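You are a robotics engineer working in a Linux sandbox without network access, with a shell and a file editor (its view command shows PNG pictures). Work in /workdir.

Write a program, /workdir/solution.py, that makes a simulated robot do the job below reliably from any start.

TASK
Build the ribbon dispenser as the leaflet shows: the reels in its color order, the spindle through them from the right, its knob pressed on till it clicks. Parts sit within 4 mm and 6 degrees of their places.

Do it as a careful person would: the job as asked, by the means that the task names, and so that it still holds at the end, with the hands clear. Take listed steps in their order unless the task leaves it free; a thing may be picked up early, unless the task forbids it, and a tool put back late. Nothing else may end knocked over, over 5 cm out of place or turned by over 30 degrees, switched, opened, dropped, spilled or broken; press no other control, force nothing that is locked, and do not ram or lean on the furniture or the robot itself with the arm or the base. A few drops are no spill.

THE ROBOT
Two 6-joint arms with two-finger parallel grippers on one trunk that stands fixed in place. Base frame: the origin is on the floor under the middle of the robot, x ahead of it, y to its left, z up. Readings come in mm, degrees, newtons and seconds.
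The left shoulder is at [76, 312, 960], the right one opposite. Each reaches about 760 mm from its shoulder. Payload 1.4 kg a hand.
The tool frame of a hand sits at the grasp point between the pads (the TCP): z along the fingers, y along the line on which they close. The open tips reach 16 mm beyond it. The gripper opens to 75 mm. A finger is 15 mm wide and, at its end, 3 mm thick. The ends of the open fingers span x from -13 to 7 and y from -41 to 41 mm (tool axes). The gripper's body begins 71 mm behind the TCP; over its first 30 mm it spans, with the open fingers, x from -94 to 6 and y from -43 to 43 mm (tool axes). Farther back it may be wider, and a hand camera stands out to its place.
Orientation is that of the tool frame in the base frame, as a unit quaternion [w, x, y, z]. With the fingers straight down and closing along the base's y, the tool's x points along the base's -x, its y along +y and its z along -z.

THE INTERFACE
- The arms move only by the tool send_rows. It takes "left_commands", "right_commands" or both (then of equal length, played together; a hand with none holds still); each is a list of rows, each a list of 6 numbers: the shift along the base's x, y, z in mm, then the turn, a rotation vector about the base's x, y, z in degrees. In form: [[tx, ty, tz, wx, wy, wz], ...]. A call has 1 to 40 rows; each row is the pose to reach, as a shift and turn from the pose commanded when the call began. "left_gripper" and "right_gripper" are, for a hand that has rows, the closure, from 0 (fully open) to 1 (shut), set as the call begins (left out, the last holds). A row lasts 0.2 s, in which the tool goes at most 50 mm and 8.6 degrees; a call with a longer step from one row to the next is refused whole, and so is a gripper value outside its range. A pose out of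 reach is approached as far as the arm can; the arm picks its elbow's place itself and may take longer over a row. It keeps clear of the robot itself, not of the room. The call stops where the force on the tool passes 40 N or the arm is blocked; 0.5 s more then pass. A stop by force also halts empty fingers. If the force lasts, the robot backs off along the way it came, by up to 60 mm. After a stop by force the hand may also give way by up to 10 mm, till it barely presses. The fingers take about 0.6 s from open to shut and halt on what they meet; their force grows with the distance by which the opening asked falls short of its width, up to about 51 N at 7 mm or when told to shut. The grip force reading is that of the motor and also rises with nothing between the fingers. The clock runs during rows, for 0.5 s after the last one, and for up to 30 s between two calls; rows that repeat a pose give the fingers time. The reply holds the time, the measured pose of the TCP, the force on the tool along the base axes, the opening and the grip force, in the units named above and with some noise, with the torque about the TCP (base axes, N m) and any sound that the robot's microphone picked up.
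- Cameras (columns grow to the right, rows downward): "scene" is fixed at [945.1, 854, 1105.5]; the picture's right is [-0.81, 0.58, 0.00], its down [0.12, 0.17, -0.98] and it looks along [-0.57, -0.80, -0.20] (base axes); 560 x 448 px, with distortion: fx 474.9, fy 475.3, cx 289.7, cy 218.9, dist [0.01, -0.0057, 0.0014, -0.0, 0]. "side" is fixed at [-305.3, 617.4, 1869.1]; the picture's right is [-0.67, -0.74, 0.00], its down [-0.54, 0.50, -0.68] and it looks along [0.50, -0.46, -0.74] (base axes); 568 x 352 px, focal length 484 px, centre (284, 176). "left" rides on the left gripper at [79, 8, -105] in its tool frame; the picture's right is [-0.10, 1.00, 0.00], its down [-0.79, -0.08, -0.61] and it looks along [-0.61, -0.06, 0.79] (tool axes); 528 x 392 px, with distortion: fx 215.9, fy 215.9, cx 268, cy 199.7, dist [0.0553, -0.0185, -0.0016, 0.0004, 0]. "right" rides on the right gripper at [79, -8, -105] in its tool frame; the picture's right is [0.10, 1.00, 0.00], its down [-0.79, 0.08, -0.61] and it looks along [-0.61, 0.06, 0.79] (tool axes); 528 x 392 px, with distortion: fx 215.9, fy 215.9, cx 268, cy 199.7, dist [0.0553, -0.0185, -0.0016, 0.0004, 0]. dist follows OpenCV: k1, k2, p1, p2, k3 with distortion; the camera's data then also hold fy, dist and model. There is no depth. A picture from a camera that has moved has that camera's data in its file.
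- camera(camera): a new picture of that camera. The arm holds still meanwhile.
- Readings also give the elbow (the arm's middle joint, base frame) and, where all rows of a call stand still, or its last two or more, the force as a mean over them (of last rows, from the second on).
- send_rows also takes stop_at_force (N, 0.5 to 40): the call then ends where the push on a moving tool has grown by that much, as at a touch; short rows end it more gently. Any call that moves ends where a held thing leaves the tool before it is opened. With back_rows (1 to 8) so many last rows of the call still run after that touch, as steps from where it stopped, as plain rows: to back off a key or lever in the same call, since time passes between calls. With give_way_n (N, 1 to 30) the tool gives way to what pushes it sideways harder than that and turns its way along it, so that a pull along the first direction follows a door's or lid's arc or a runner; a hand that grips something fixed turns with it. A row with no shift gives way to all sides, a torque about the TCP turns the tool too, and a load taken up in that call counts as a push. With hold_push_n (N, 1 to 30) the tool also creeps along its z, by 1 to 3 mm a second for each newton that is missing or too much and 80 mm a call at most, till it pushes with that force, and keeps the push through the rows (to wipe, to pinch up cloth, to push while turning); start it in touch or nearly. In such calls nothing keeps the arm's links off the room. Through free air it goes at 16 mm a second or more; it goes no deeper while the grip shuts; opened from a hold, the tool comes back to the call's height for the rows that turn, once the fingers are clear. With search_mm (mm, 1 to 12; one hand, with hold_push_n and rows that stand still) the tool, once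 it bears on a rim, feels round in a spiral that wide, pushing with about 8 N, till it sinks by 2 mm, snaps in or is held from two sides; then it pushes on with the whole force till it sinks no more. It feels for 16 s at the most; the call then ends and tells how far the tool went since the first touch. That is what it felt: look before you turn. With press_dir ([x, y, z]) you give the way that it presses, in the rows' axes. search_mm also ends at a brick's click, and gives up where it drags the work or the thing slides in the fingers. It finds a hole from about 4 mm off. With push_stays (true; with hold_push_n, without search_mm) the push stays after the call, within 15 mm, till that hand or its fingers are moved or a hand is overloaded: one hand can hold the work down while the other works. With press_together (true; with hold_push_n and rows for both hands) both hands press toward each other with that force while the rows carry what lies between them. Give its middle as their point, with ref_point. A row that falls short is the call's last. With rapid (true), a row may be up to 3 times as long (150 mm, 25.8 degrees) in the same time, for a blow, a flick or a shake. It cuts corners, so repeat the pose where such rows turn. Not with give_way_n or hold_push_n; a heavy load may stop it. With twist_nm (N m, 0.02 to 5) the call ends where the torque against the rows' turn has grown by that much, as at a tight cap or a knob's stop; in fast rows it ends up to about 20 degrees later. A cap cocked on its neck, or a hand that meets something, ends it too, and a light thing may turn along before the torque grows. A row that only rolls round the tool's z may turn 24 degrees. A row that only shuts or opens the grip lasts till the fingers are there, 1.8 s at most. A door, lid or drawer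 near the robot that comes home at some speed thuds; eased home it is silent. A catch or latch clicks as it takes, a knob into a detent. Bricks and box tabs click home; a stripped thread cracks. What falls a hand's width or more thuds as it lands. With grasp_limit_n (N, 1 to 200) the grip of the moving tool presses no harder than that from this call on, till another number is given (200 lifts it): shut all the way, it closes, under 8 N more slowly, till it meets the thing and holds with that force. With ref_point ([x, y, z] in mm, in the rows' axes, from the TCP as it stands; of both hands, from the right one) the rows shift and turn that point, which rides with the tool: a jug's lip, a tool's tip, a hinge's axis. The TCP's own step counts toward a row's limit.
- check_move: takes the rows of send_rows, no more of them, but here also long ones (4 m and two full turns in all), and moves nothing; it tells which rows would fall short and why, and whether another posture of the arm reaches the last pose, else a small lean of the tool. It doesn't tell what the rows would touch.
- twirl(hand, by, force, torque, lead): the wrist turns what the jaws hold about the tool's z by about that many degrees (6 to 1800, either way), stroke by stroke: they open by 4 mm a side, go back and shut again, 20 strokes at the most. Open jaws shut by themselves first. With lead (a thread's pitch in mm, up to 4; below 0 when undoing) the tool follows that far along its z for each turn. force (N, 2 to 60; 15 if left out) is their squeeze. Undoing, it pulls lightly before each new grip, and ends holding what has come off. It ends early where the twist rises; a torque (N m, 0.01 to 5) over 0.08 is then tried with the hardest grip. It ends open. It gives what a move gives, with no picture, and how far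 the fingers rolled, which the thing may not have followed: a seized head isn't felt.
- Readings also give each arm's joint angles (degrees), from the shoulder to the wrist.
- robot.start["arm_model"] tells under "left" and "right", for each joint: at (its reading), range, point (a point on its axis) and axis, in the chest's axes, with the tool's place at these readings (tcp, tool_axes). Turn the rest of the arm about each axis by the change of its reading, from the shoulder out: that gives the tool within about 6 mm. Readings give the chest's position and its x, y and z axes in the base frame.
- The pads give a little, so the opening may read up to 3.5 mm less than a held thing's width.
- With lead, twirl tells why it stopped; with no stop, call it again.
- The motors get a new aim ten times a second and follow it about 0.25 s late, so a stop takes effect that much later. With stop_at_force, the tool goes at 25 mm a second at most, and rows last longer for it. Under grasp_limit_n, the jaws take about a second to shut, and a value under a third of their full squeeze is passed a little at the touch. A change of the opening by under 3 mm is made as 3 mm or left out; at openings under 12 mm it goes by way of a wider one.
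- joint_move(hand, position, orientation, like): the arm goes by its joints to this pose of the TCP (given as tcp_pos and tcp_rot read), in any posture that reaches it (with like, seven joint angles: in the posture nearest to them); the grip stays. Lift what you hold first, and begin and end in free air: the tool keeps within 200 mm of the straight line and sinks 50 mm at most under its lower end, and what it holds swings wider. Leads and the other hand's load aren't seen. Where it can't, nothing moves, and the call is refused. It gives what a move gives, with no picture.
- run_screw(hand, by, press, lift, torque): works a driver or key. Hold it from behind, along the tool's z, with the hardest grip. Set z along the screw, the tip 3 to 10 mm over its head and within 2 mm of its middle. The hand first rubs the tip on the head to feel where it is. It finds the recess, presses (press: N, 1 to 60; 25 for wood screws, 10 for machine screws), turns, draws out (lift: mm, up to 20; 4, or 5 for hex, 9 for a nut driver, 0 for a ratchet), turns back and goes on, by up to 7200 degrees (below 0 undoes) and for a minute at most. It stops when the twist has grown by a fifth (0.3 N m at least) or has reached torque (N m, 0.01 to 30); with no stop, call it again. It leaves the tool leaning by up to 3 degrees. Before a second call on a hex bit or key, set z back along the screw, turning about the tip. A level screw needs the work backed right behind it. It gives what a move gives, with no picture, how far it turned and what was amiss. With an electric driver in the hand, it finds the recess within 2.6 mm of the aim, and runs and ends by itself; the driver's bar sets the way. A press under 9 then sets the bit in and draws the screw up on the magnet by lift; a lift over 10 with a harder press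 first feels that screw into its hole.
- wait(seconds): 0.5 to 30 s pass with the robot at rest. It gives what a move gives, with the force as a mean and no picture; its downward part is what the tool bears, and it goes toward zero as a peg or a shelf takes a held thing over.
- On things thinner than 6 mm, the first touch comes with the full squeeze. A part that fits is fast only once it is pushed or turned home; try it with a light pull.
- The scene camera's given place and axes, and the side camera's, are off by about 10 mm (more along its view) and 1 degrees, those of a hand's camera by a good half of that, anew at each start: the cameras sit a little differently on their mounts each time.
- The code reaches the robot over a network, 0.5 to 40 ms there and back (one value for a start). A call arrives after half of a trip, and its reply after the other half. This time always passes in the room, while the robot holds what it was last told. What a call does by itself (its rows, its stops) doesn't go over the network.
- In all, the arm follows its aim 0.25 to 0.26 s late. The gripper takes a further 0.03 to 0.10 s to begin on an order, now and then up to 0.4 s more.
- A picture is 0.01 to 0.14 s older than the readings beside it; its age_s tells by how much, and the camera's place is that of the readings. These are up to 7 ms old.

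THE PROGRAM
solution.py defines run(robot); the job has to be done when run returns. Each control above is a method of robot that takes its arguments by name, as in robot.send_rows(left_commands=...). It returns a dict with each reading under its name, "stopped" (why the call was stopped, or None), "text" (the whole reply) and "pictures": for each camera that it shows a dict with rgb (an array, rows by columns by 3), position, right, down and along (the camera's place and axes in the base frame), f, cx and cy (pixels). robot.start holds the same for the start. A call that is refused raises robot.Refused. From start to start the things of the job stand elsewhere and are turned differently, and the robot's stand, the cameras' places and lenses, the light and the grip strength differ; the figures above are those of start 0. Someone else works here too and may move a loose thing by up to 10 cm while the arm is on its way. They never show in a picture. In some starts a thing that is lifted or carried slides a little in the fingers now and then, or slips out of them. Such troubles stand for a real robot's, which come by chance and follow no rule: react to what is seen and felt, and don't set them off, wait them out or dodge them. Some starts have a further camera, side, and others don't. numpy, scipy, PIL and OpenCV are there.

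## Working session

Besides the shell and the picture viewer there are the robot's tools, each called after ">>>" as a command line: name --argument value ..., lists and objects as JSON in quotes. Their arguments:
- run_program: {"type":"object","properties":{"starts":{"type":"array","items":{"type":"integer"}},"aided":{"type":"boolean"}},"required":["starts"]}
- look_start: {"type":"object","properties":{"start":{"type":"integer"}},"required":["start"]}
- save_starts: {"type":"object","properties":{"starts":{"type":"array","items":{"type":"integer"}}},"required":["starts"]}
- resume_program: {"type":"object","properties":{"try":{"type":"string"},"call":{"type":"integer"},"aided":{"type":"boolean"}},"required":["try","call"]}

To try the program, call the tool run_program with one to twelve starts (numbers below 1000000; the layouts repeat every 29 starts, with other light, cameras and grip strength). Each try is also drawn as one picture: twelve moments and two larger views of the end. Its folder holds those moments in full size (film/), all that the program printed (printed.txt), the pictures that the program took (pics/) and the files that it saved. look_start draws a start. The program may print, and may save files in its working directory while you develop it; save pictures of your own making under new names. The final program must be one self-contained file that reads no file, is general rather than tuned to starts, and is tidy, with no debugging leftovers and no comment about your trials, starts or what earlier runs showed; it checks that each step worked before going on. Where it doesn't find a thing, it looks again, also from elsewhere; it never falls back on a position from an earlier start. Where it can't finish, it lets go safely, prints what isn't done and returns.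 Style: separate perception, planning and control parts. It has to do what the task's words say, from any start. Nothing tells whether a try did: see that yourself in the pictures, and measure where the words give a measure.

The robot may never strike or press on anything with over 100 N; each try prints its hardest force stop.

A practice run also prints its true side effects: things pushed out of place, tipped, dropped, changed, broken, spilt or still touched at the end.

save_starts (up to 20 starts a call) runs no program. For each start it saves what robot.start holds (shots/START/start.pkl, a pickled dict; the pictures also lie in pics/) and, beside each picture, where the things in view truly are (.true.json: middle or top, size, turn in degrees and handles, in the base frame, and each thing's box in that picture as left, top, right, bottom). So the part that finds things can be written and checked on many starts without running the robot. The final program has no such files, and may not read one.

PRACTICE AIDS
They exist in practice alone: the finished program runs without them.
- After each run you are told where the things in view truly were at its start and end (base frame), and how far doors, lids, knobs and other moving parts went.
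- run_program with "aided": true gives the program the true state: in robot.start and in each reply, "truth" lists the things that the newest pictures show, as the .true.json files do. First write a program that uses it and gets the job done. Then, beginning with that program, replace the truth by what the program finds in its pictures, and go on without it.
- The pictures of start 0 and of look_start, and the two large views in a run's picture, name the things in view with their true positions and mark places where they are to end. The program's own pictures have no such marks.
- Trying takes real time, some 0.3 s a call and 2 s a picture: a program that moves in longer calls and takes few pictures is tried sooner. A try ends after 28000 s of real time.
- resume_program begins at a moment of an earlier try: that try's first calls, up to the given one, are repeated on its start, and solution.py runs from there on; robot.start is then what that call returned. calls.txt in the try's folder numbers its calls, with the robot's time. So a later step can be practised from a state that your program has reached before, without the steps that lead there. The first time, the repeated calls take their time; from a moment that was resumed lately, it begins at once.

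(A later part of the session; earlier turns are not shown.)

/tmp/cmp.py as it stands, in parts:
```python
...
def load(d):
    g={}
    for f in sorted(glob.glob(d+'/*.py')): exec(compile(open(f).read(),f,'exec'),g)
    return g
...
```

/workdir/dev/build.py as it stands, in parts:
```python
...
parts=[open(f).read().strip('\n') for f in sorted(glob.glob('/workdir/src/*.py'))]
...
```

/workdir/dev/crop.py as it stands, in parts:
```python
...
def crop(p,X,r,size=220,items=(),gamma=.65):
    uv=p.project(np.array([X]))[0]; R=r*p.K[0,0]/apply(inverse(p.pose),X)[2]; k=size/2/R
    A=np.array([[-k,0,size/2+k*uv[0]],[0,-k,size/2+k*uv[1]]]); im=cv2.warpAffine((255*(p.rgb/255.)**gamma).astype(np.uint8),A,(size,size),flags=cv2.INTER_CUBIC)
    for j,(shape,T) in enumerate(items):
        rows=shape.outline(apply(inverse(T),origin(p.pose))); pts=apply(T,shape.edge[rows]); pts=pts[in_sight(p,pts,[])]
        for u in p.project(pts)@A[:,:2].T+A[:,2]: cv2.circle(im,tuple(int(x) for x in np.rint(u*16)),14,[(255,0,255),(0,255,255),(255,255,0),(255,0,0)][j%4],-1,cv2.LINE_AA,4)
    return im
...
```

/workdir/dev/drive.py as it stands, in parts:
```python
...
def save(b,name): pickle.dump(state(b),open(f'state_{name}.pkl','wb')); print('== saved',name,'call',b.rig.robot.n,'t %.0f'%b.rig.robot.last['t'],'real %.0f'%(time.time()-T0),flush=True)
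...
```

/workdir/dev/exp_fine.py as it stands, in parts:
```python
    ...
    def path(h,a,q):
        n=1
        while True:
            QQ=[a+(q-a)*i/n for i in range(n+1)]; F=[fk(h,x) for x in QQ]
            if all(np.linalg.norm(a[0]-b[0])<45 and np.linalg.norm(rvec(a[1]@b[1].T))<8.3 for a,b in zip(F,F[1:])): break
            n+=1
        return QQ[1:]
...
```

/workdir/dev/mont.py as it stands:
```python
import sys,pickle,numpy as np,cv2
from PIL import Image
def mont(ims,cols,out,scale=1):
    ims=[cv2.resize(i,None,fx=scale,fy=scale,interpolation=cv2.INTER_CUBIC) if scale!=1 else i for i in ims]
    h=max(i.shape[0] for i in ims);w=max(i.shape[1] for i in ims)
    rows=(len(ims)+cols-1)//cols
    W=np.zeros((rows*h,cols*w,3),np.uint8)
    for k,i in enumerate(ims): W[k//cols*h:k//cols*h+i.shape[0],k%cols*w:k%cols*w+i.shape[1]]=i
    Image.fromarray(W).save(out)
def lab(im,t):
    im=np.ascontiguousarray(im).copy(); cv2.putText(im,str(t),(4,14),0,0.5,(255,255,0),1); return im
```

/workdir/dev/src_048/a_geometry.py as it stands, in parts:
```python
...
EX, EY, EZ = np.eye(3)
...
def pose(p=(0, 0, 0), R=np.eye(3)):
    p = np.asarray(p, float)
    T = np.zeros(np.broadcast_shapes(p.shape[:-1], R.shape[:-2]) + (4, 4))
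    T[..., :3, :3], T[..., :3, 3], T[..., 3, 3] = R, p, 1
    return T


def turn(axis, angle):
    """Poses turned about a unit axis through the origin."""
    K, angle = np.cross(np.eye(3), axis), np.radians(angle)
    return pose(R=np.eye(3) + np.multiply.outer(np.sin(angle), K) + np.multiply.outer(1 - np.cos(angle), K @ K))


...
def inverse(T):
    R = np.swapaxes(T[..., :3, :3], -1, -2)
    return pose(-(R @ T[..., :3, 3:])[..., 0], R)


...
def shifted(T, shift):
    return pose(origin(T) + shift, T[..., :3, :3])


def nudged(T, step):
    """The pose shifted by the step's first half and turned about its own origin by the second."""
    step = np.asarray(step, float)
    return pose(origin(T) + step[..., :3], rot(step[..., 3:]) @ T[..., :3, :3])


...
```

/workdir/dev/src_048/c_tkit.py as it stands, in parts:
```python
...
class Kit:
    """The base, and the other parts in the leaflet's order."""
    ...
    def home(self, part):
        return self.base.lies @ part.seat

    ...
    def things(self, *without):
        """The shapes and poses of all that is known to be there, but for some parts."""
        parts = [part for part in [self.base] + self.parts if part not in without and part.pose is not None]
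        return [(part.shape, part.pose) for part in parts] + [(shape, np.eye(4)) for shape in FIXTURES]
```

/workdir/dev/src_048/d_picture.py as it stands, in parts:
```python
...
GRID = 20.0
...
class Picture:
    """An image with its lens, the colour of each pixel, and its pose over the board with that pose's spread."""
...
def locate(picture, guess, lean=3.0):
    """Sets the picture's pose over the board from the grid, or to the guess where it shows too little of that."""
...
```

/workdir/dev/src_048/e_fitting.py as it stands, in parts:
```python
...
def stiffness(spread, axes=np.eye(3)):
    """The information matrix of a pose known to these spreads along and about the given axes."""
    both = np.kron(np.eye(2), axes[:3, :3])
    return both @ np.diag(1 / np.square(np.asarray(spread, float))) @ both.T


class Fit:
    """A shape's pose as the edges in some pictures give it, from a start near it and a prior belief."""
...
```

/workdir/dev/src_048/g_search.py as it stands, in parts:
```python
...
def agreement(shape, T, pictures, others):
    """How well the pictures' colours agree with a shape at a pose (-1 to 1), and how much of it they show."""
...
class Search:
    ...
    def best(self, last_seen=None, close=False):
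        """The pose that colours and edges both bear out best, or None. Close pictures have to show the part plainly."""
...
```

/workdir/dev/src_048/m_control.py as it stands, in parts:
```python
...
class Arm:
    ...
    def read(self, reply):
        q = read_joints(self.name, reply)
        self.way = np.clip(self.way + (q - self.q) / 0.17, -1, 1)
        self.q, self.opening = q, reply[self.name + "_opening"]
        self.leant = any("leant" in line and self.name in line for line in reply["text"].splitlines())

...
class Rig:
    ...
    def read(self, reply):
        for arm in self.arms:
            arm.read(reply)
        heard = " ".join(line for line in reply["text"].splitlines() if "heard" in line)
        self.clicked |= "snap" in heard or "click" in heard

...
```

View /workdir/view/a.png

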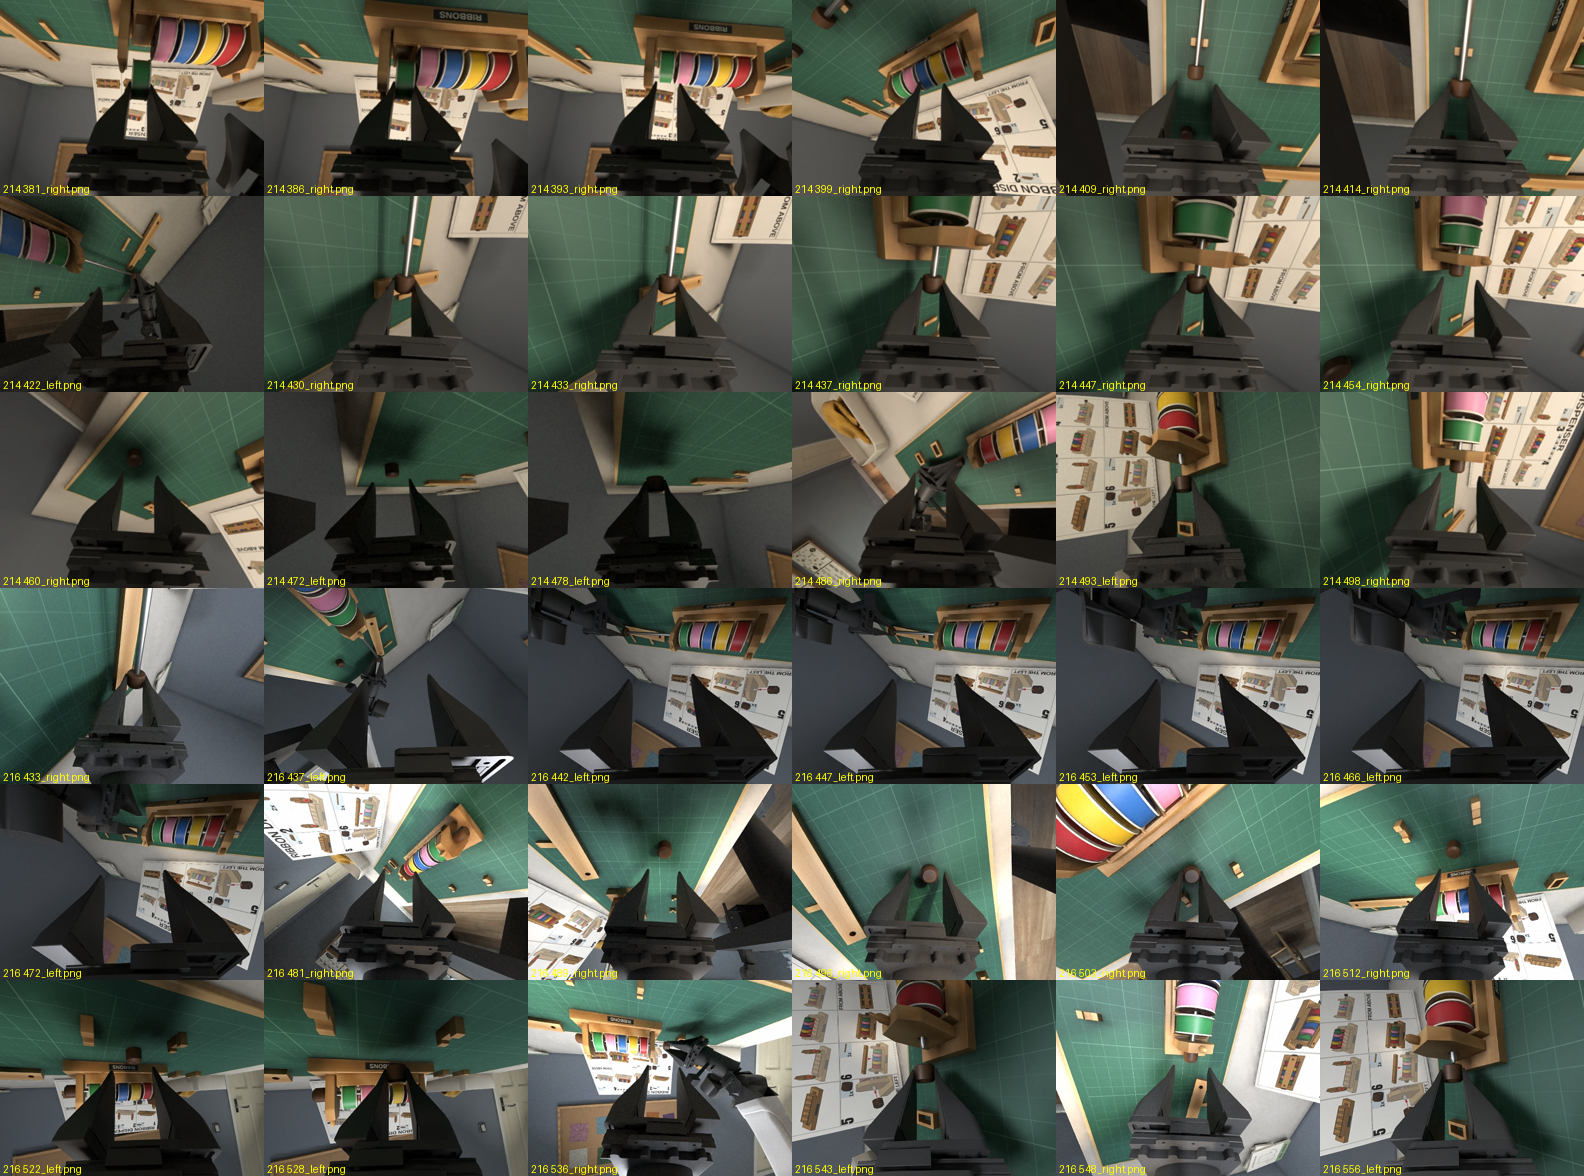

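```bash
cd /workdir && cat src/g_watch.py; grep -n "^def \|^class \|    def " src/d_picture.py src/e_fitting.py; cat runs/051_start214/pics/578_right.json
```

```text
class Seen(Enum):
    THERE = "about where it was"
    HIDDEN = "too little in view to tell"
    GONE = "not where it was"


class Watch:
    """Takes pictures, and keeps what is known of the arms and of the kit in step with them."""

    def __init__(self, rig, kit):
        self.rig, self.kit = rig, kit

    def calibrate(self, sights):
        """Finds the board and each arm's errors from the first sights, a list for each arm."""
        models = [arm.model for arm in self.rig.arms]
        costs = [model.calibrate(own) for model, own in zip(models, sights)]
        if min(len(model.samples) for model in models) < 3:
            raise GiveUp("the mat's grid is not found")
        for model, own, shift in zip(models, sights, agree_on_squares(models, costs)):
            model.rebase(pose(shift))
            for q, way, picture in own:
                picture.pose = shifted(picture.pose, shift) if picture.located else model.camera(q, way)
                picture.hands = hand_shapes(picture.pose @ inverse(model.mount), 75, False)

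    def _keep_up_with_board(self, picture, expected):
        """A camera found well beside its expected pose means that the loose board has shifted, for both arms alike."""
        miss = difference(picture.pose, expected) * [1, 1, 0, 0, 0, 1]
        if norm(miss[:2]) > 5 + 2 * norm(picture.spread[:2]) or abs(miss[5]) > 0.9:
            for arm in self.rig.arms:
                arm.model.rebase(nudged(expected, miss) @ inverse(expected))

    def look(self, arm):
        sight = self.rig.sight(arm)
        picture, other = sight.picture, self.rig.other(arm)
        expected = arm.model.camera(sight.q, sight.way)
        locate(picture, expected)
        if picture.located:
            self._keep_up_with_board(picture, expected)
            arm.model.learn(sight)
        picture.hands = hand_shapes(arm.tool(), arm.opening, camera=False)
        picture.hands += [body[:2] for body in arm_bodies(other, other.q, other.opening)]
        return picture

    def search(self, part, pictures, close=False):
        """Looks for a part that no hand holds anywhere in the pictures; tells whether it is found."""
        T = Search(part.kind, pictures, self.kit.things(part)).best(part.lies, close)
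        if T is not None:
            self.kit.put(part, T)
        return T is not None

    def _lying(self, part, kind, pictures, others):
        """The likeliest fit of a part that no hand holds, near where it was."""
        kit, T = self.kit, part.lies
        found = findings(kind, T, pictures, others)
        if part is not kit.base:
            found.append(Finding(kind, T, pictures, others, unmoved(kind), 0.1 if len(pictures) > 1 else 0.2))
            if kit.guided(part):
                found += seat_findings(kind, T, kit.home(part), kit.way_in(part), pictures, others)
        if not most_likely(found).sure or part is kit.base and most_likely(found).support < 0.6:
            found += [finding for step in (EX, -EX, EY, -EY)
                      for finding in findings(kind, shifted(T, 6 * step), pictures, others)]
        return most_likely(found)

    def follow(self, part, pictures):
        """Brings a part's pose up to date, in the hand if it is held. Standing posts are seen as one with the base."""
        kit, T = self.kit, part.pose
        framed = part is kit.base and all(post.seated for post in kit.posts)
        kind, others = (FRAME_KIND, kit.things(part, *kit.posts)) if framed else (part.kind, kit.things(part))
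        if not shows_enough(kind.shape, agreement(kind.shape, T, pictures, others)[1]):
            return Seen.HIDDEN
        best = held_finding(part, pictures, others) if part.holder else self._lying(part, kind, pictures, others)
        if part is kit.rail:
            best = lengthwise(best, others)
        if not best.sure or part is kit.knob and not kit.guided(part) and knob_is_reversed(best.pose, pictures, others):
            return Seen.GONE
        if part.holder:
            part.in_hand = inverse(part.holder.tool()) @ kind.nearest(best.pose, T)
        else:
            kit.put(part, kind.nearest(best.pose, T))
        return Seen.THERE
src/d_picture.py:21:def affinities():
src/d_picture.py:34:class Picture:
src/d_picture.py:37:    def __init__(self, data):
src/d_picture.py:48:    def _blurred(self, sigma):
src/d_picture.py:51:    def _mat_mask(self):
src/d_picture.py:56:    def _colours(self):
src/d_picture.py:67:    def pixels(self, points):
src/d_picture.py:78:    def project(self, points):
src/d_picture.py:81:    def rays(self, uv):
src/d_picture.py:89:    def on_plane(self, uv, z=0.0):
src/d_picture.py:93:    def inside(self, uv, margin=2):
src/d_picture.py:97:    def lookup(self, image, uv):
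src/d_picture.py:101:    def covered(self, things):
src/d_picture.py:112:    def sample(self, image, uv):
src/d_picture.py:118:class GridLines:
src/d_picture.py:121:    def __init__(self, picture):
src/d_picture.py:143:    def _noise(light, grain, mask):
src/d_picture.py:151:    def _sorted(self, T, every=1):
src/d_picture.py:162:    def refine(self, T, tolerances, every=1):
src/d_picture.py:182:    def lock(self, T, lean):
src/d_picture.py:208:    def square_costs(self, T):
src/d_picture.py:232:def on_nearest_square(T, guess):
src/d_picture.py:237:def locate(picture, guess, lean=3.0):
src/e_fitting.py:6:def in_sight(picture, points, others):
src/e_fitting.py:17:class EdgeSearch:
src/e_fitting.py:22:    def __init__(self, picture, shape, T, others, reach):
src/e_fitting.py:42:    def _find_edges(self, picture, steps, tangent, colour, inward):
src/e_fitting.py:58:    def pull(self, step, blur):
src/e_fitting.py:66:def stiffness(spread, axes=np.eye(3)):
src/e_fitting.py:72:class Fit:
src/e_fitting.py:78:    def __init__(self, shape, start, pictures, others, prior, blurs=(3, 2, 1.2, 0.7)):
{"position": [563.8, -160.1, 958.6], "right": [-0.7969, -0.5643, -0.2159], "down": [-0.4587, 0.3323, 0.8241], "along": [-0.3933, 0.7557, -0.5237], "f": 215.9, "cx": 268.0, "cy": 199.7, "fy": 215.9, "dist": [0.0553, -0.0185, -0.0016, 0.0004, 0], "model": "radial", "age_s": 0.038}
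```

```bash
cd /workdir && sed -n 34,47p src/d_picture.py; sed -n 232,262p src/d_picture.py; sed -n 66,125p src/e_fitting.py; grep -n "class Finding" -A22 src/g_search.py; cat dev/tru.py | head -30
```

```text
class Picture:
    """An image with its lens, the colour of each pixel, and its pose over the board with that pose's spread."""

    def __init__(self, data):
        self.rgb = np.asarray(data["rgb"])
        self.height, self.width = self.rgb.shape[:2]
        self.K = np.array([[data["f"], 0, data["cx"]], [0, data.get("fy", data["f"]), data["cy"]], [0, 0, 1]], float)
        self.dist = np.array(data.get("dist", np.zeros(5)), float)
        self.pose, self.located, self.spread = None, False, None
        self.hands = []
        self.smooth = self._blurred(0.6)
        self.mat = self._mat_mask()
        self.colours = self._colours()

def on_nearest_square(T, guess):
    """Of the poses whole squares from T, which fit the grid as well, the one nearest the guess."""
    return shifted(T, GRID * np.round((origin(guess) - origin(T)) / GRID) * [1, 1, 0])


def locate(picture, guess, lean=3.0):
    """Sets the picture's pose over the board from the grid, or to the guess where it shows too little of that."""
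    lines = GridLines(picture)
    tight = (1.0, 0.7, 0.6, 0.5, 0.5)
    T, count, share, spread = lines.refine(guess, (4, 3, 2, 1.5, 1.2) + tight)
    if share < 0.7:
        tries = [lines.refine(start, (2, 2, 1.5, 1.2) + tight, every=3) for start in lines.lock(guess, lean)]
        tries = [found for found in tries if found[0][2, 3] > 0.6 * guess[2, 3]]
        if tries:
            T, count, share, spread = lines.refine(max(tries, key=lambda t: t[2])[0], tight)
    away = difference(T, guess)
    sharp = count >= 250 and share >= 0.6 and max(spread[:3]) < 0.8
    picture.located = sharp and abs(away[2]) < 5 * lean and norm(away[3:]) < 1.8 * lean
    picture.pose = on_nearest_square(T, guess) if picture.located else guess
    picture.spread = spread
    return lines
def stiffness(spread, axes=np.eye(3)):
    """The information matrix of a pose known to these spreads along and about the given axes."""
    both = np.kron(np.eye(2), axes[:3, :3])
    return both @ np.diag(1 / np.square(np.asarray(spread, float))) @ both.T


class Fit:
    """A shape's pose as the edges in some pictures give it, from a start near it and a prior belief."""

    # The points of one edge err alike, so each counts for less than a measurement of its own.
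    TRUST = 0.3

    def __init__(self, shape, start, pictures, others, prior, blurs=(3, 2, 1.2, 0.7)):
        self.pose = start
        for blur in blurs:
            searches = [EdgeSearch(picture, shape, self.pose, others, np.ceil(2 * blur + 1)) for picture in pictures]
            J = np.vstack([search.jacobian for search in searches])
            step, away, trust = np.zeros(6), difference(self.pose, start), self.TRUST / max(blur, 1)
            for _ in range(6):
                weight, miss = np.hstack([search.pull(step, blur) for search in searches])
                information = trust * J.T @ (J * weight[:, None]) + prior
                step += np.linalg.solve(information, trust * J.T @ (weight * miss) - prior @ (away + step))
            self.pose = nudged(self.pose, step)
        self.support = weight.sum() / max(sum(search.weight.sum() for search in searches), 1)


153:class Finding:
154-    """A part's fit under one belief, and how well the pictures bear it out. A likelier belief gets a head start."""
155-
156-    def __init__(self, kind, T, pictures, others, prior, head_start=0.0, blurs=(3, 2, 1.2, 0.7)):
157-        fit = Fit(kind.shape, T, pictures, others, prior, blurs)
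158-        self.pose, self.pictures, self.support, self.head_start = fit.pose, pictures, fit.support, head_start
159-        self.colours, self.seen = agreement(kind.shape, fit.pose, pictures, others)
160-        self.worth = (self.colours + 2 * self.support) * self.seen ** 0.1 + head_start
161-        borne_out = self.colours > 0.2 and self.support > 0.35 or self.colours > 0 and self.support > 0.55
162-        self.sure = shows_enough(kind.shape, self.seen) and borne_out
163-
164-
165-def most_likely(found):
166-    return max(found, key=lambda finding: finding.worth)
167-
168-
169-def unmoved(kind, axes=np.eye(3), scale=1):
170-    """The belief that a part is within a millimetre of where it was."""
171-    return stiffness(np.repeat([1, 57 / kind.shape.radius], 3) * scale, axes)
172-
173-
174-def base_findings(kind, T, pictures, others, blurs=(3, 2, 1.2, 0.7)):
175-    """Fits of the base, which always stands level: shifted freely, and about where it was."""
from cal2 import *
def board_of(T):
    b=[t for t in T if t['name']=='dispenser base'][0]
    B=shifted(turn(EZ,b['yaw']+90),[*b['centre'][:2],749])@pose([-40,0,0]); return B
def true_poses(start):
    T=truth(start); Bi=inverse(board_of(T)); out={}
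    P=lambda t:apply(Bi,t['centre']); yaw0=rotvec(Bi)[2]
    by=lambda n:sorted([t for t in T if t['name']==n],key=lambda t:-t['centre'][1])
    out['base']=pose([40,0,0])
    for k,t in enumerate(by('end post')): out['post%d'%(1-k)]=pose([*P(t)[:2],48])
    r=by('ribbon reel'); L=sorted(r[:3],key=lambda t:-t['centre'][1]); y=L[0]; rest=sorted(L[1:],key=lambda t:t['centre'][0])
    for n,t in zip(('yellow','pink','green','red','blue'),[y]+rest+r[3:]): out[n]=pose(P(t))
    t=by('spindle knob')[0]; out['knob']=pose(P(t))
    if t['tilt']==90: out['knob']=shifted(turn(EZ,t['yaw']+yaw0)@turn(EX,90),P(t))
    out['spindle']=shifted(ACROSS,[-105.5,-99.3,16])
    t=by('top rail')[0]; out['rail']=shifted(turn(EZ,t['yaw']+yaw0+90),P(t))
    return out
REELS={c:k.shape for c,k in REEL_KINDS.items()}
SH=dict(base=BASE,post0=POST,post1=POST,knob=KNOB,spindle=SPINDLE,rail=RAIL,**REELS)
```

```bash
cd /workdir && cat > dev/axes.py <<'E'
"""Offline: the reels' axes in the last pictures of a try. usage: RUN bx by yaw first_picture"""
import sys,os,json,itertools
sys.path.insert(0,'/workdir/dev')
from lib import *
from PIL import Image
run,bx,by,yaw,lo=sys.argv[1],*map(float,sys.argv[2:6])
B=shifted(turn(EZ,yaw+90),[bx,by,749])@pose([-40,0,0]); r=f'runs/{run}/pics/'
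kit=Kit(); kit.base.lies=pose([40,0,0])
for p in kit.parts[:-1]: p.lies=kit.home(p)
L=sorted([f for f in os.listdir(r) if f.endswith('png') and int(f.split('_')[0])>=lo],key=lambda f:int(f.split('_')[0]))
pics=[]
for f in L:
    d=json.load(open(r+f[:-3]+'json')); d['rgb']=np.array(Image.open(r+f).convert('RGB'))
    P=Picture(d); g=inverse(B)@pose(d['position'],np.array([d['right'],d['down'],d['along']]).T)
    locate(P,g,7)
    if not P.located: continue
    T0=P.pose; best=None
    for i,j in itertools.product((-1,0,1),repeat=2):
        P.pose=shifted(T0,[i*GRID,j*GRID,0])
        a=[agreement(q.shape,q.lies,[P],kit.things(q)) for q in kit.reels]
        s=sum(c*(n>0.02) for c,n in a)
        if best is None or s>best[0]: best=(s,P.pose)
    P.pose=best[1]
    if best[0]>2.5: pics.append(P); print(f,'score %.1f'%best[0])
for q in kit.reels:
    out=[]
    for start in (-7,0,7):
        T=nudged(q.lies,np.array([0,0,0,0,0,start],float))
        F=Fit(q.shape,T,pics,kit.things(q),stiffness([5,5,5,15,15,15]))
        out.append('%.1f deg (support %.2f)'%(np.degrees(np.arccos(abs(F.pose[:3,2]@q.lies[:3,2]))),F.support))
    print(q.name,out)
E
python3 dev/axes.py 051_start214 448 -42 -89 500; python3 dev/axes.py 051_start216 605 -40 -90 560
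```

```text
550_left.png score 2.7
553_left.png score 2.6
red reel ['0.8 deg (support 0.81)', '1.5 deg (support 0.80)', '1.5 deg (support 0.80)']
yellow reel ['6.5 deg (support 0.77)', '1.1 deg (support 0.74)', '6.4 deg (support 0.77)']
blue reel ['4.1 deg (support 0.78)', '3.1 deg (support 0.79)', '1.9 deg (support 0.79)']
pink reel ['5.3 deg (support 0.73)', '4.8 deg (support 0.73)', '4.7 deg (support 0.72)']
green reel ['6.0 deg (support 0.80)', '6.4 deg (support 0.80)', '6.8 deg (support 0.80)']
613_left.png score 2.7
red reel ['1.6 deg (support 0.82)', '1.5 deg (support 0.82)', '1.7 deg (support 0.82)']
yellow reel ['3.4 deg (support 0.81)', '3.0 deg (support 0.80)', '3.7 deg (support 0.78)']
blue reel ['2.7 deg (support 0.84)', '1.7 deg (support 0.85)', '1.6 deg (support 0.84)']
pink reel ['9.0 deg (support 0.74)', '9.4 deg (support 0.75)', '9.4 deg (support 0.76)']
green reel ['24.5 deg (support 0.40)', '4.9 deg (support 0.13)', '3.4 deg (support 0.19)']
```

```bash
cd /workdir && python3 - <<'E'
s=open('dev/axes.py').read()
s=s.replace("L=sorted([f for f in os.listdir(r) if f.endswith('png') and int(f.split('_')[0])>=lo],key=lambda f:int(f.split('_')[0]))",
"L=[n+'.png' for n in sys.argv[6:]]\nif lo: kit.rail.lies=kit.home(kit.rail)")
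s=s.replace("    if not P.located: continue","    if not P.located: print(f,'not located'); continue")
s=s.replace("if best[0]>2.5: pics","if best[0]>0.5: pics")
s=s.replace("for start in (-7,0,7)","for start in (-6,0,6)")
open('dev/axes.py','w').write(s)
E
python3 dev/axes.py 051_start214 448 -42 -89 1 574_right 578_right; python3 dev/axes.py 051_start214 448 -42 -89 0 454_right 455_left 486_right 487_right 494_right 498_right; python3 dev/axes.py 051_start216 605 -40 -90 1 642_right 645_right 652_right;  python3 dev/axes.py 051_start216 605 -40 -90 0 466_left 472_left 481_right 536_right 537_right 544_right 548_right
```

```text
574_right.png score 3.7
578_right.png score 3.6
red reel ['1.0 deg (support 0.78)', '0.8 deg (support 0.78)', '1.1 deg (support 0.78)']
yellow reel ['3.4 deg (support 0.71)', '3.7 deg (support 0.71)', '3.5 deg (support 0.72)']
blue reel ['3.1 deg (support 0.76)', '3.4 deg (support 0.76)', '3.4 deg (support 0.76)']
pink reel ['1.1 deg (support 0.64)', '1.4 deg (support 0.64)', '1.0 deg (support 0.64)']
green reel ['1.0 deg (support 0.70)', '0.9 deg (support 0.70)', '0.9 deg (support 0.70)']
454_right.png score 1.5
455_left.png score 3.7
486_right.png score 3.3
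487_right.png score 3.2
494_right.png score 2.7
498_right.png score 1.4
red reel ['0.7 deg (support 0.77)', '0.8 deg (support 0.77)', '0.7 deg (support 0.77)']
yellow reel ['1.8 deg (support 0.74)', '1.8 deg (support 0.74)', '2.3 deg (support 0.74)']
blue reel ['0.4 deg (support 0.82)', '0.4 deg (support 0.82)', '0.4 deg (support 0.82)']
pink reel ['0.2 deg (support 0.63)', '0.2 deg (support 0.64)', '3.9 deg (support 0.56)']
green reel ['0.4 deg (support 0.79)', '0.4 deg (support 0.79)', '0.2 deg (support 0.79)']
642_right.png score 2.0
645_right.png score 3.0
652_right.png score 4.2
red reel ['1.8 deg (support 0.80)', '1.9 deg (support 0.80)', '1.8 deg (support 0.80)']
yellow reel ['2.1 deg (support 0.76)', '2.0 deg (support 0.76)', '2.1 deg (support 0.77)']
blue reel ['3.5 deg (support 0.80)', '3.0 deg (support 0.80)', '3.0 deg (support 0.80)']
pink reel ['3.7 deg (support 0.78)', '3.7 deg (support 0.78)', '3.2 deg (support 0.79)']
green reel ['2.1 deg (support 0.72)', '2.1 deg (support 0.73)', '2.2 deg (support 0.72)']
466_left.png score 2.3
472_left.png score 3.4
481_right.png score 3.1
536_right.png score 2.0
537_right.png score 2.6
544_right.png score 3.0
548_right.png score 0.6
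red reel ['3.3 deg (support 0.69)', '2.2 deg (support 0.72)', '2.2 deg (support 0.72)']
yellow reel ['6.7 deg (support 0.66)', '4.3 deg (support 0.72)', '3.8 deg (support 0.73)']
blue reel ['0.4 deg (support 0.79)', '0.5 deg (support 0.79)', '0.6 deg (support 0.79)']
pink reel ['2.7 deg (support 0.71)', '2.6 deg (support 0.71)', '2.5 deg (support 0.71)']
green reel ['0.2 deg (support 0.77)', '0.2 deg (support 0.77)', '0.2 deg (support 0.77)']
```

```bash
cd /workdir && cat src/n_moving.py; grep -n "def route" -B2 -A60 src/h_planning.py | head -150
```

```text
# ======================================================================================
# Control: moving, looking, handling and seating
# ======================================================================================


class Mover:
    """Moves the arms through free air."""

    def __init__(self, planner):
        self.planner, self.rig = planner, planner.rig

    def travel(self, arm, q, alone=True):
        """Takes an arm to these joint angles; alone, the other arm is parked first if it is in the way."""
        other = self.rig.other(arm)
        there = arm_bodies(arm, q[None], arm.opening, arm.load)
        if alone and clearance(there, self.planner.other_arm(arm, 50))[0] < FAR:
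            self.park(other)
        way = self.planner.route(arm, q)
        if way is None and alone:
            self.park(other)
            way = self.planner.route(arm, q)
        if way is None:
            raise Setback(f"no clear way is found for the {arm.name} arm")
        arm.swing(way)

    def park(self, arm):
        rest = self.planner.rest(arm)
        if abs(arm.q - rest).max() > 3:
            self.travel(arm, rest, alone=False)

    def to_view(self, arm, points, hiding, later=(), **wishes):
        """Takes an arm, while the other stays, to where its camera sees these points well; tells if it got there."""
        for q in itertools.islice(self.planner.viewpoints(arm, points, hiding, later, **wishes), 8):
            way = self.planner.route(arm, q)
            if way is not None and (not len(later) or arm.may_swing(way, later)):
                arm.swing(way)
                return True
        return False

    def open_hand(self, arm, widest):
        """Opens the fingers as far toward the widest as there is room."""
        openings = np.arange(arm.opening + 5, max(widest, arm.opening + 5) + 1, 2.0)
        obstacles = self.planner.obstacles(arm, arm.load) + self.planner.other_arm(arm, 0)
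        gaps = clearance(hand_bodies(np.array([arm.tool()] * len(openings)), openings)[:2], obstacles)
        arm.relax()
        arm.grip(openings[max(np.sum(np.minimum.accumulate(gaps) > 3) - 1, 0)])

    def draw_back(self, arm, distance=STAND_OFF):
        """Takes the tool away from what it is near, along the clearest of a few straight lines."""
        tool = arm.tool()
        ways = unit([-tool[:3, 2], EZ - 2 * tool[:3, 2], EZ - tool[:3, 2] / 2, EZ, arm.side * EY, -EX])
        obstacles = self.planner.obstacles(arm) + self.planner.other_arm(arm, 0)
        costs = 0.3 * np.arange(len(ways))
        for k, way in enumerate(ways):
            tools = shifted(tool, np.outer(np.linspace(0.15, 1, 6) * distance, way))
            gaps = clearance(arm_bodies(arm, arm.model.joints_for(tools), arm.opening, arm.load), obstacles)
            costs[k] += np.maximum(4 - gaps, 0).mean() + 100 * (not arm.reaches(tools, tool))
        arm.line(shifted(tool, distance * ways[np.argmin(costs)]), free=False)
123-        return (gaps(q) >= needed).all()
124-
125:    def route(self, arm, goal):
126-        """Corners in joint space of a clear way to the goal, or None."""
127-        gaps, both = self.gauge(arm), np.array([arm.q, goal])
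128-        tools = arm.model.frames(both)[:, 6]
129-        ends = list(zip(origin(tools), gaps(both)))
130-        if ends[1][1] < -2:
131-            return None
132-
133-        def beside(k):
134-            poses = np.array([shifted(backed(tools[k], back), up * EZ)
135-                              for back, up in ((0, 40), (40, 20), (0, 90), (60, 80), (30, 160))])
136-            return [[]] + [[q] for q in arm.model.joints_for(poses)[arm.model.room(poses) > 2]]
137-
138-        def length(way):
139-            return abs(np.diff([arm.q] + way, axis=0) * [3, 3, 3, 1, 1, 0.5]).max(1).sum() + 15 * len(way)
140-
141-        middles = both.mean(0) + self.random.normal(size=(25, 6)) * [20, 20, 20, 30, 25, 40]
142-        middles = [[q] for q in np.vstack([self.rest(arm), middles]) if joint_room(q) > 5]
143-        ways = [first + middle + last + [goal]
144-                for first in beside(0) for last in beside(1) for middle in [[]] + middles]
145-        ways.sort(key=length)
146-        for climb in (0.3, 0.18, 0.1) if arm.load else (0.1,):
147-            way = self._first_clear(arm, ways, partial(self._leg_is_clear, arm, gaps=gaps, ends=ends, climb=climb))
148-            if way is not None:
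149-                return way
150-        return None
151-
152-    def _first_clear(self, arm, ways, is_clear):
153-        """The first of some ways whose legs are all clear, and which the robot's own guard allows."""
154-        known, refused = {}, 0
155-        for way in ways:
156-            legs = [(a.tobytes() + b.tobytes(), a, b) for a, b in zip([arm.q] + way, way)]
157-            if all(known.get(key, True) for key, _, _ in legs) and len(known) < 250 and refused < 5:
158-                for key, a, b in legs:
159-                    if key not in known:
160-                        known[key] = is_clear(a, b)
161-                    if not known[key]:
162-                        break
163-                else:
164-                    if arm.may_swing(way):
165-                        return way
166-                    refused += 1
167-        return None
168-
169-    def viewpoints(self, arm, points, hiding, later, beside=(), downward=40, along=np.zeros(3)):
170-        """Joint angles, best first, from which an arm's camera sees these points near.
171-
172-        hiding: things that may be in the line of sight.
173-        later: joint angles that the other arm will need.
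174-        beside: eyes from whose side the view is to differ.
175-        downward: the angle at which it had best look down.
176-        along: a direction whose measure hardly matters.
177-        """
178-        middle, across = points.mean(0), np.eye(3) - 0.8 * np.outer(along, along)
179-        size = norm(points - middle).max()
180-        azimuth, height, distance = np.radians(np.mgrid[0:360:15, 15:80:12, 0:4].reshape(3, -1))
181-        distance = max(185, 2.2 * size) + np.degrees(distance) * 58
182-        outward = np.c_[np.cos(azimuth) * np.cos(height), np.sin(azimuth) * np.cos(height), np.sin(height)]
183-        eyes = middle + outward * distance[:, None]
184-        offs = np.array([turn(EZ, roll) @ turn(EY, aside) @ turn(EX, -off)
185-                         for roll in (0, -35, 35) for aside in (0, -18, 18) for off in (17, 26)])
```

```bash
cd /workdir && python3 - <<'E'
from PIL import Image, ImageDraw
import os
im=Image.new('RGB',(264*6,196*6))
k=0
for s,lo,hi in ((218,470,580),(220,470,590)):
    r=f'runs/051_start{s}/pics/'
    L=sorted([f for f in os.listdir(r) if f.endswith('png') and lo<int(f.split('_')[0])<hi],key=lambda f:int(f.split('_')[0]))
    print(len(L))
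    L=L[2:20]
    for i,n in enumerate(L):
        t=Image.open(r+n).convert('RGB').crop((100,0,430,245)).resize((264,196)); ImageDraw.Draw(t).text((3,183),f'{s} {n}',fill=(255,255,0))
        im.paste(t,((k+i)%6*264,(k+i)//6*196))
    k+=18
im.save('view/a.png')
E
```

```text
26
35
```

View /workdir/view/a.png

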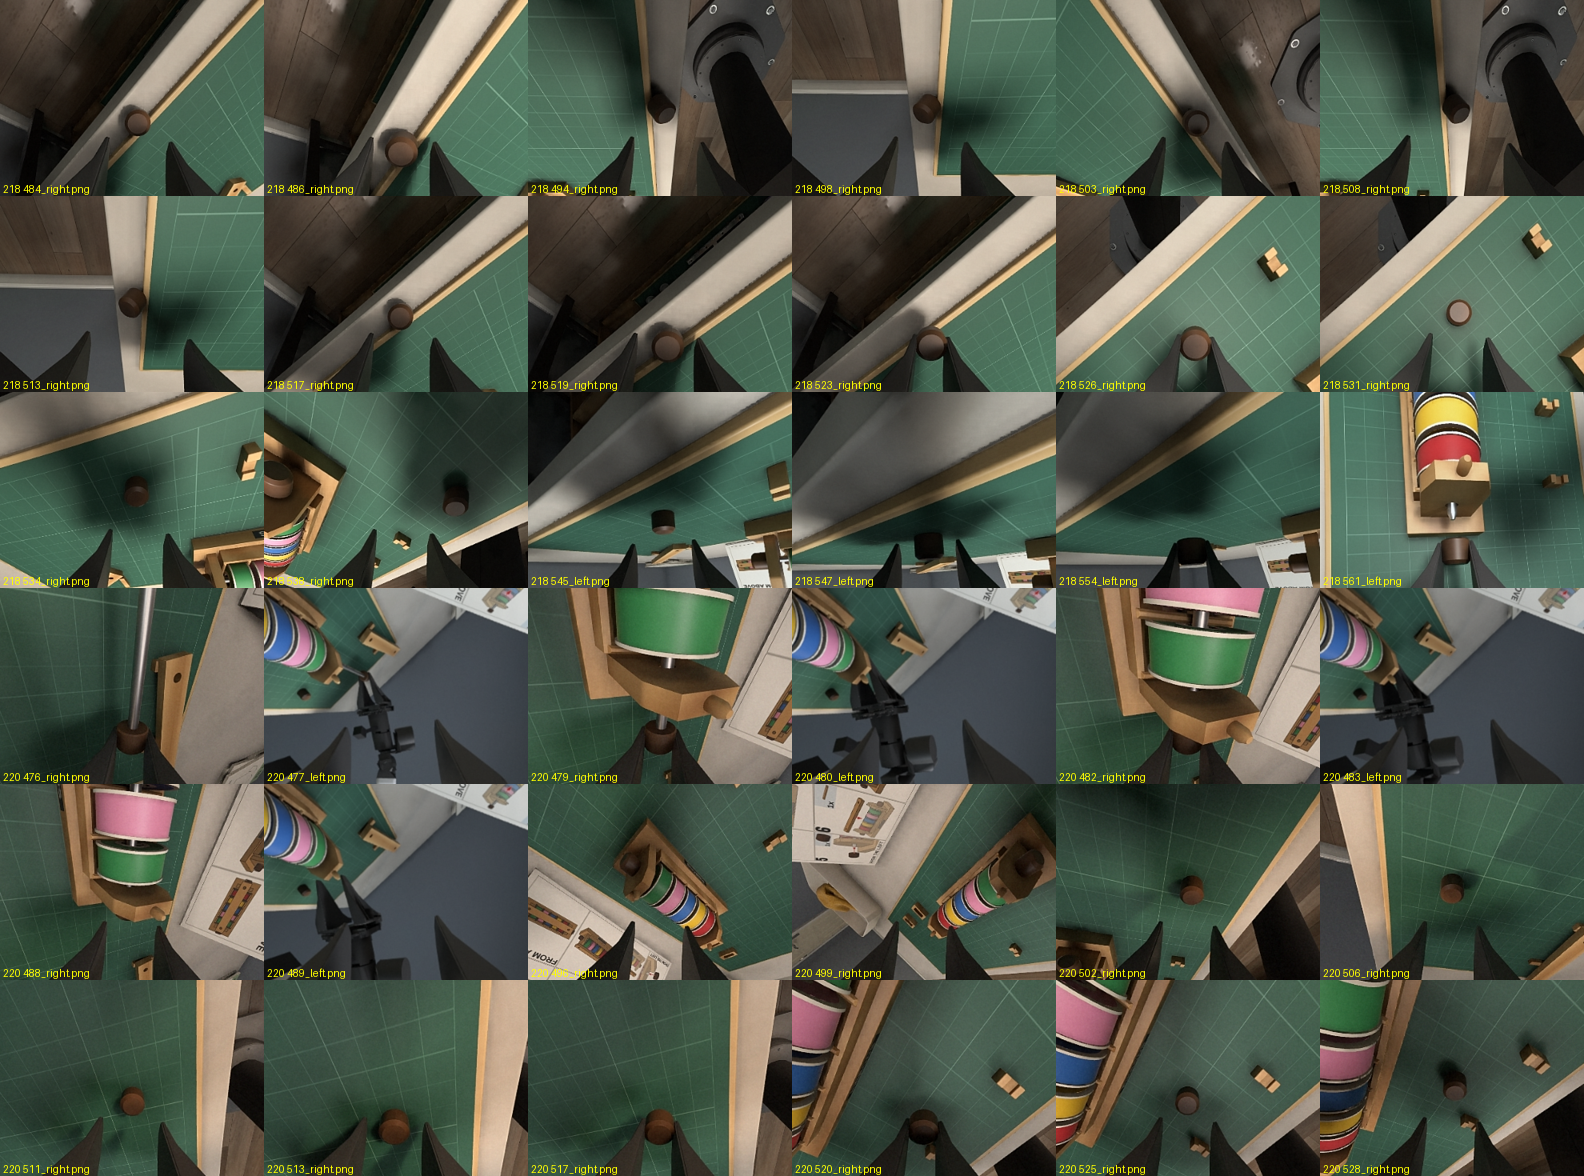

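```bash
cd /workdir && python3 - <<'E'
from PIL import Image, ImageDraw
import os
im=Image.new('RGB',(264*6,196*2))
k=0
for s,lo,hi in ((220,526,600),):
    r=f'runs/051_start{s}/pics/'
    L=sorted([f for f in os.listdir(r) if f.endswith('png') and lo<int(f.split('_')[0])<hi],key=lambda f:int(f.split('_')[0]))
    L=L[:12]
    for i,n in enumerate(L):
        t=Image.open(r+n).convert('RGB').crop((150,50,390,228)).resize((264,196)); ImageDraw.Draw(t).text((3,183),f'{s} {n}',fill=(255,255,0))
        im.paste(t,((k+i)%6*264,(k+i)//6*196))
im.save('view/a.png')
E
grep -H -B3 -A4 "no clear way" runs/04[2-7]*/full.txt runs/050*/full.txt | cut -c1-190 | head -70
```

```text
runs/047_start121/full.txt-== saved 4 call 250 t 493 real 640
runs/047_start121/full.txt-[250] PLAN pink reel: left w56 yaw-114 tilt0 air to right w22 at [20.0 25.5 137.5] cost 0.7  0.9s
runs/047_start121/full.txt-   [257] grasped, opening 55.0
runs/047_start121/full.txt:pink reel: no clear way is found for the right arm
runs/047_start121/full.txt-[268] PLAN pink reel: left w56 yaw-96 tilt32 air to right w22 at [-33.4 49.7 145.8] cost 0.0  0.4s
runs/047_start121/full.txt-   [281] grasped, opening 21.8
runs/047_start121/full.txt-[282] PLAN pink reel: right w22 yaw39 tilt52 direct cost 0.0  0.1s
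runs/047_start121/full.txt-   [292] measured tips [-0.7 0.4 62.5] turn [-0.1 -0.0 0.3] base [-0.2 -0.0 -0.2]
--
runs/047_start163/full.txt-   [581] top rail moved [3.2 -1.2 -2.1 0.0 4.8 -0.4]
runs/047_start163/full.txt-[581] PLAN top rail: right w30 yaw-37 tilt26 air to left w30 at [-100.0 149.0 129.8] cost 3.2  1.6s
runs/047_start163/full.txt-   [588] grasped, opening 29.0
runs/047_start163/full.txt:top rail: no clear way is found for the left arm
runs/047_start163/full.txt-[597] PLAN top rail: right w30 yaw60 tilt64 air to left w30 at [-100.0 129.3 118.9] cost 0.0  0.8s
runs/047_start163/full.txt-   [605] top rail hidden
runs/047_start163/full.txt-   [611] grasped, opening 29.2
runs/047_start163/full.txt-[612] PLAN top rail: left w30 yaw-53 tilt74 direct cost 0.0  0.3s
```

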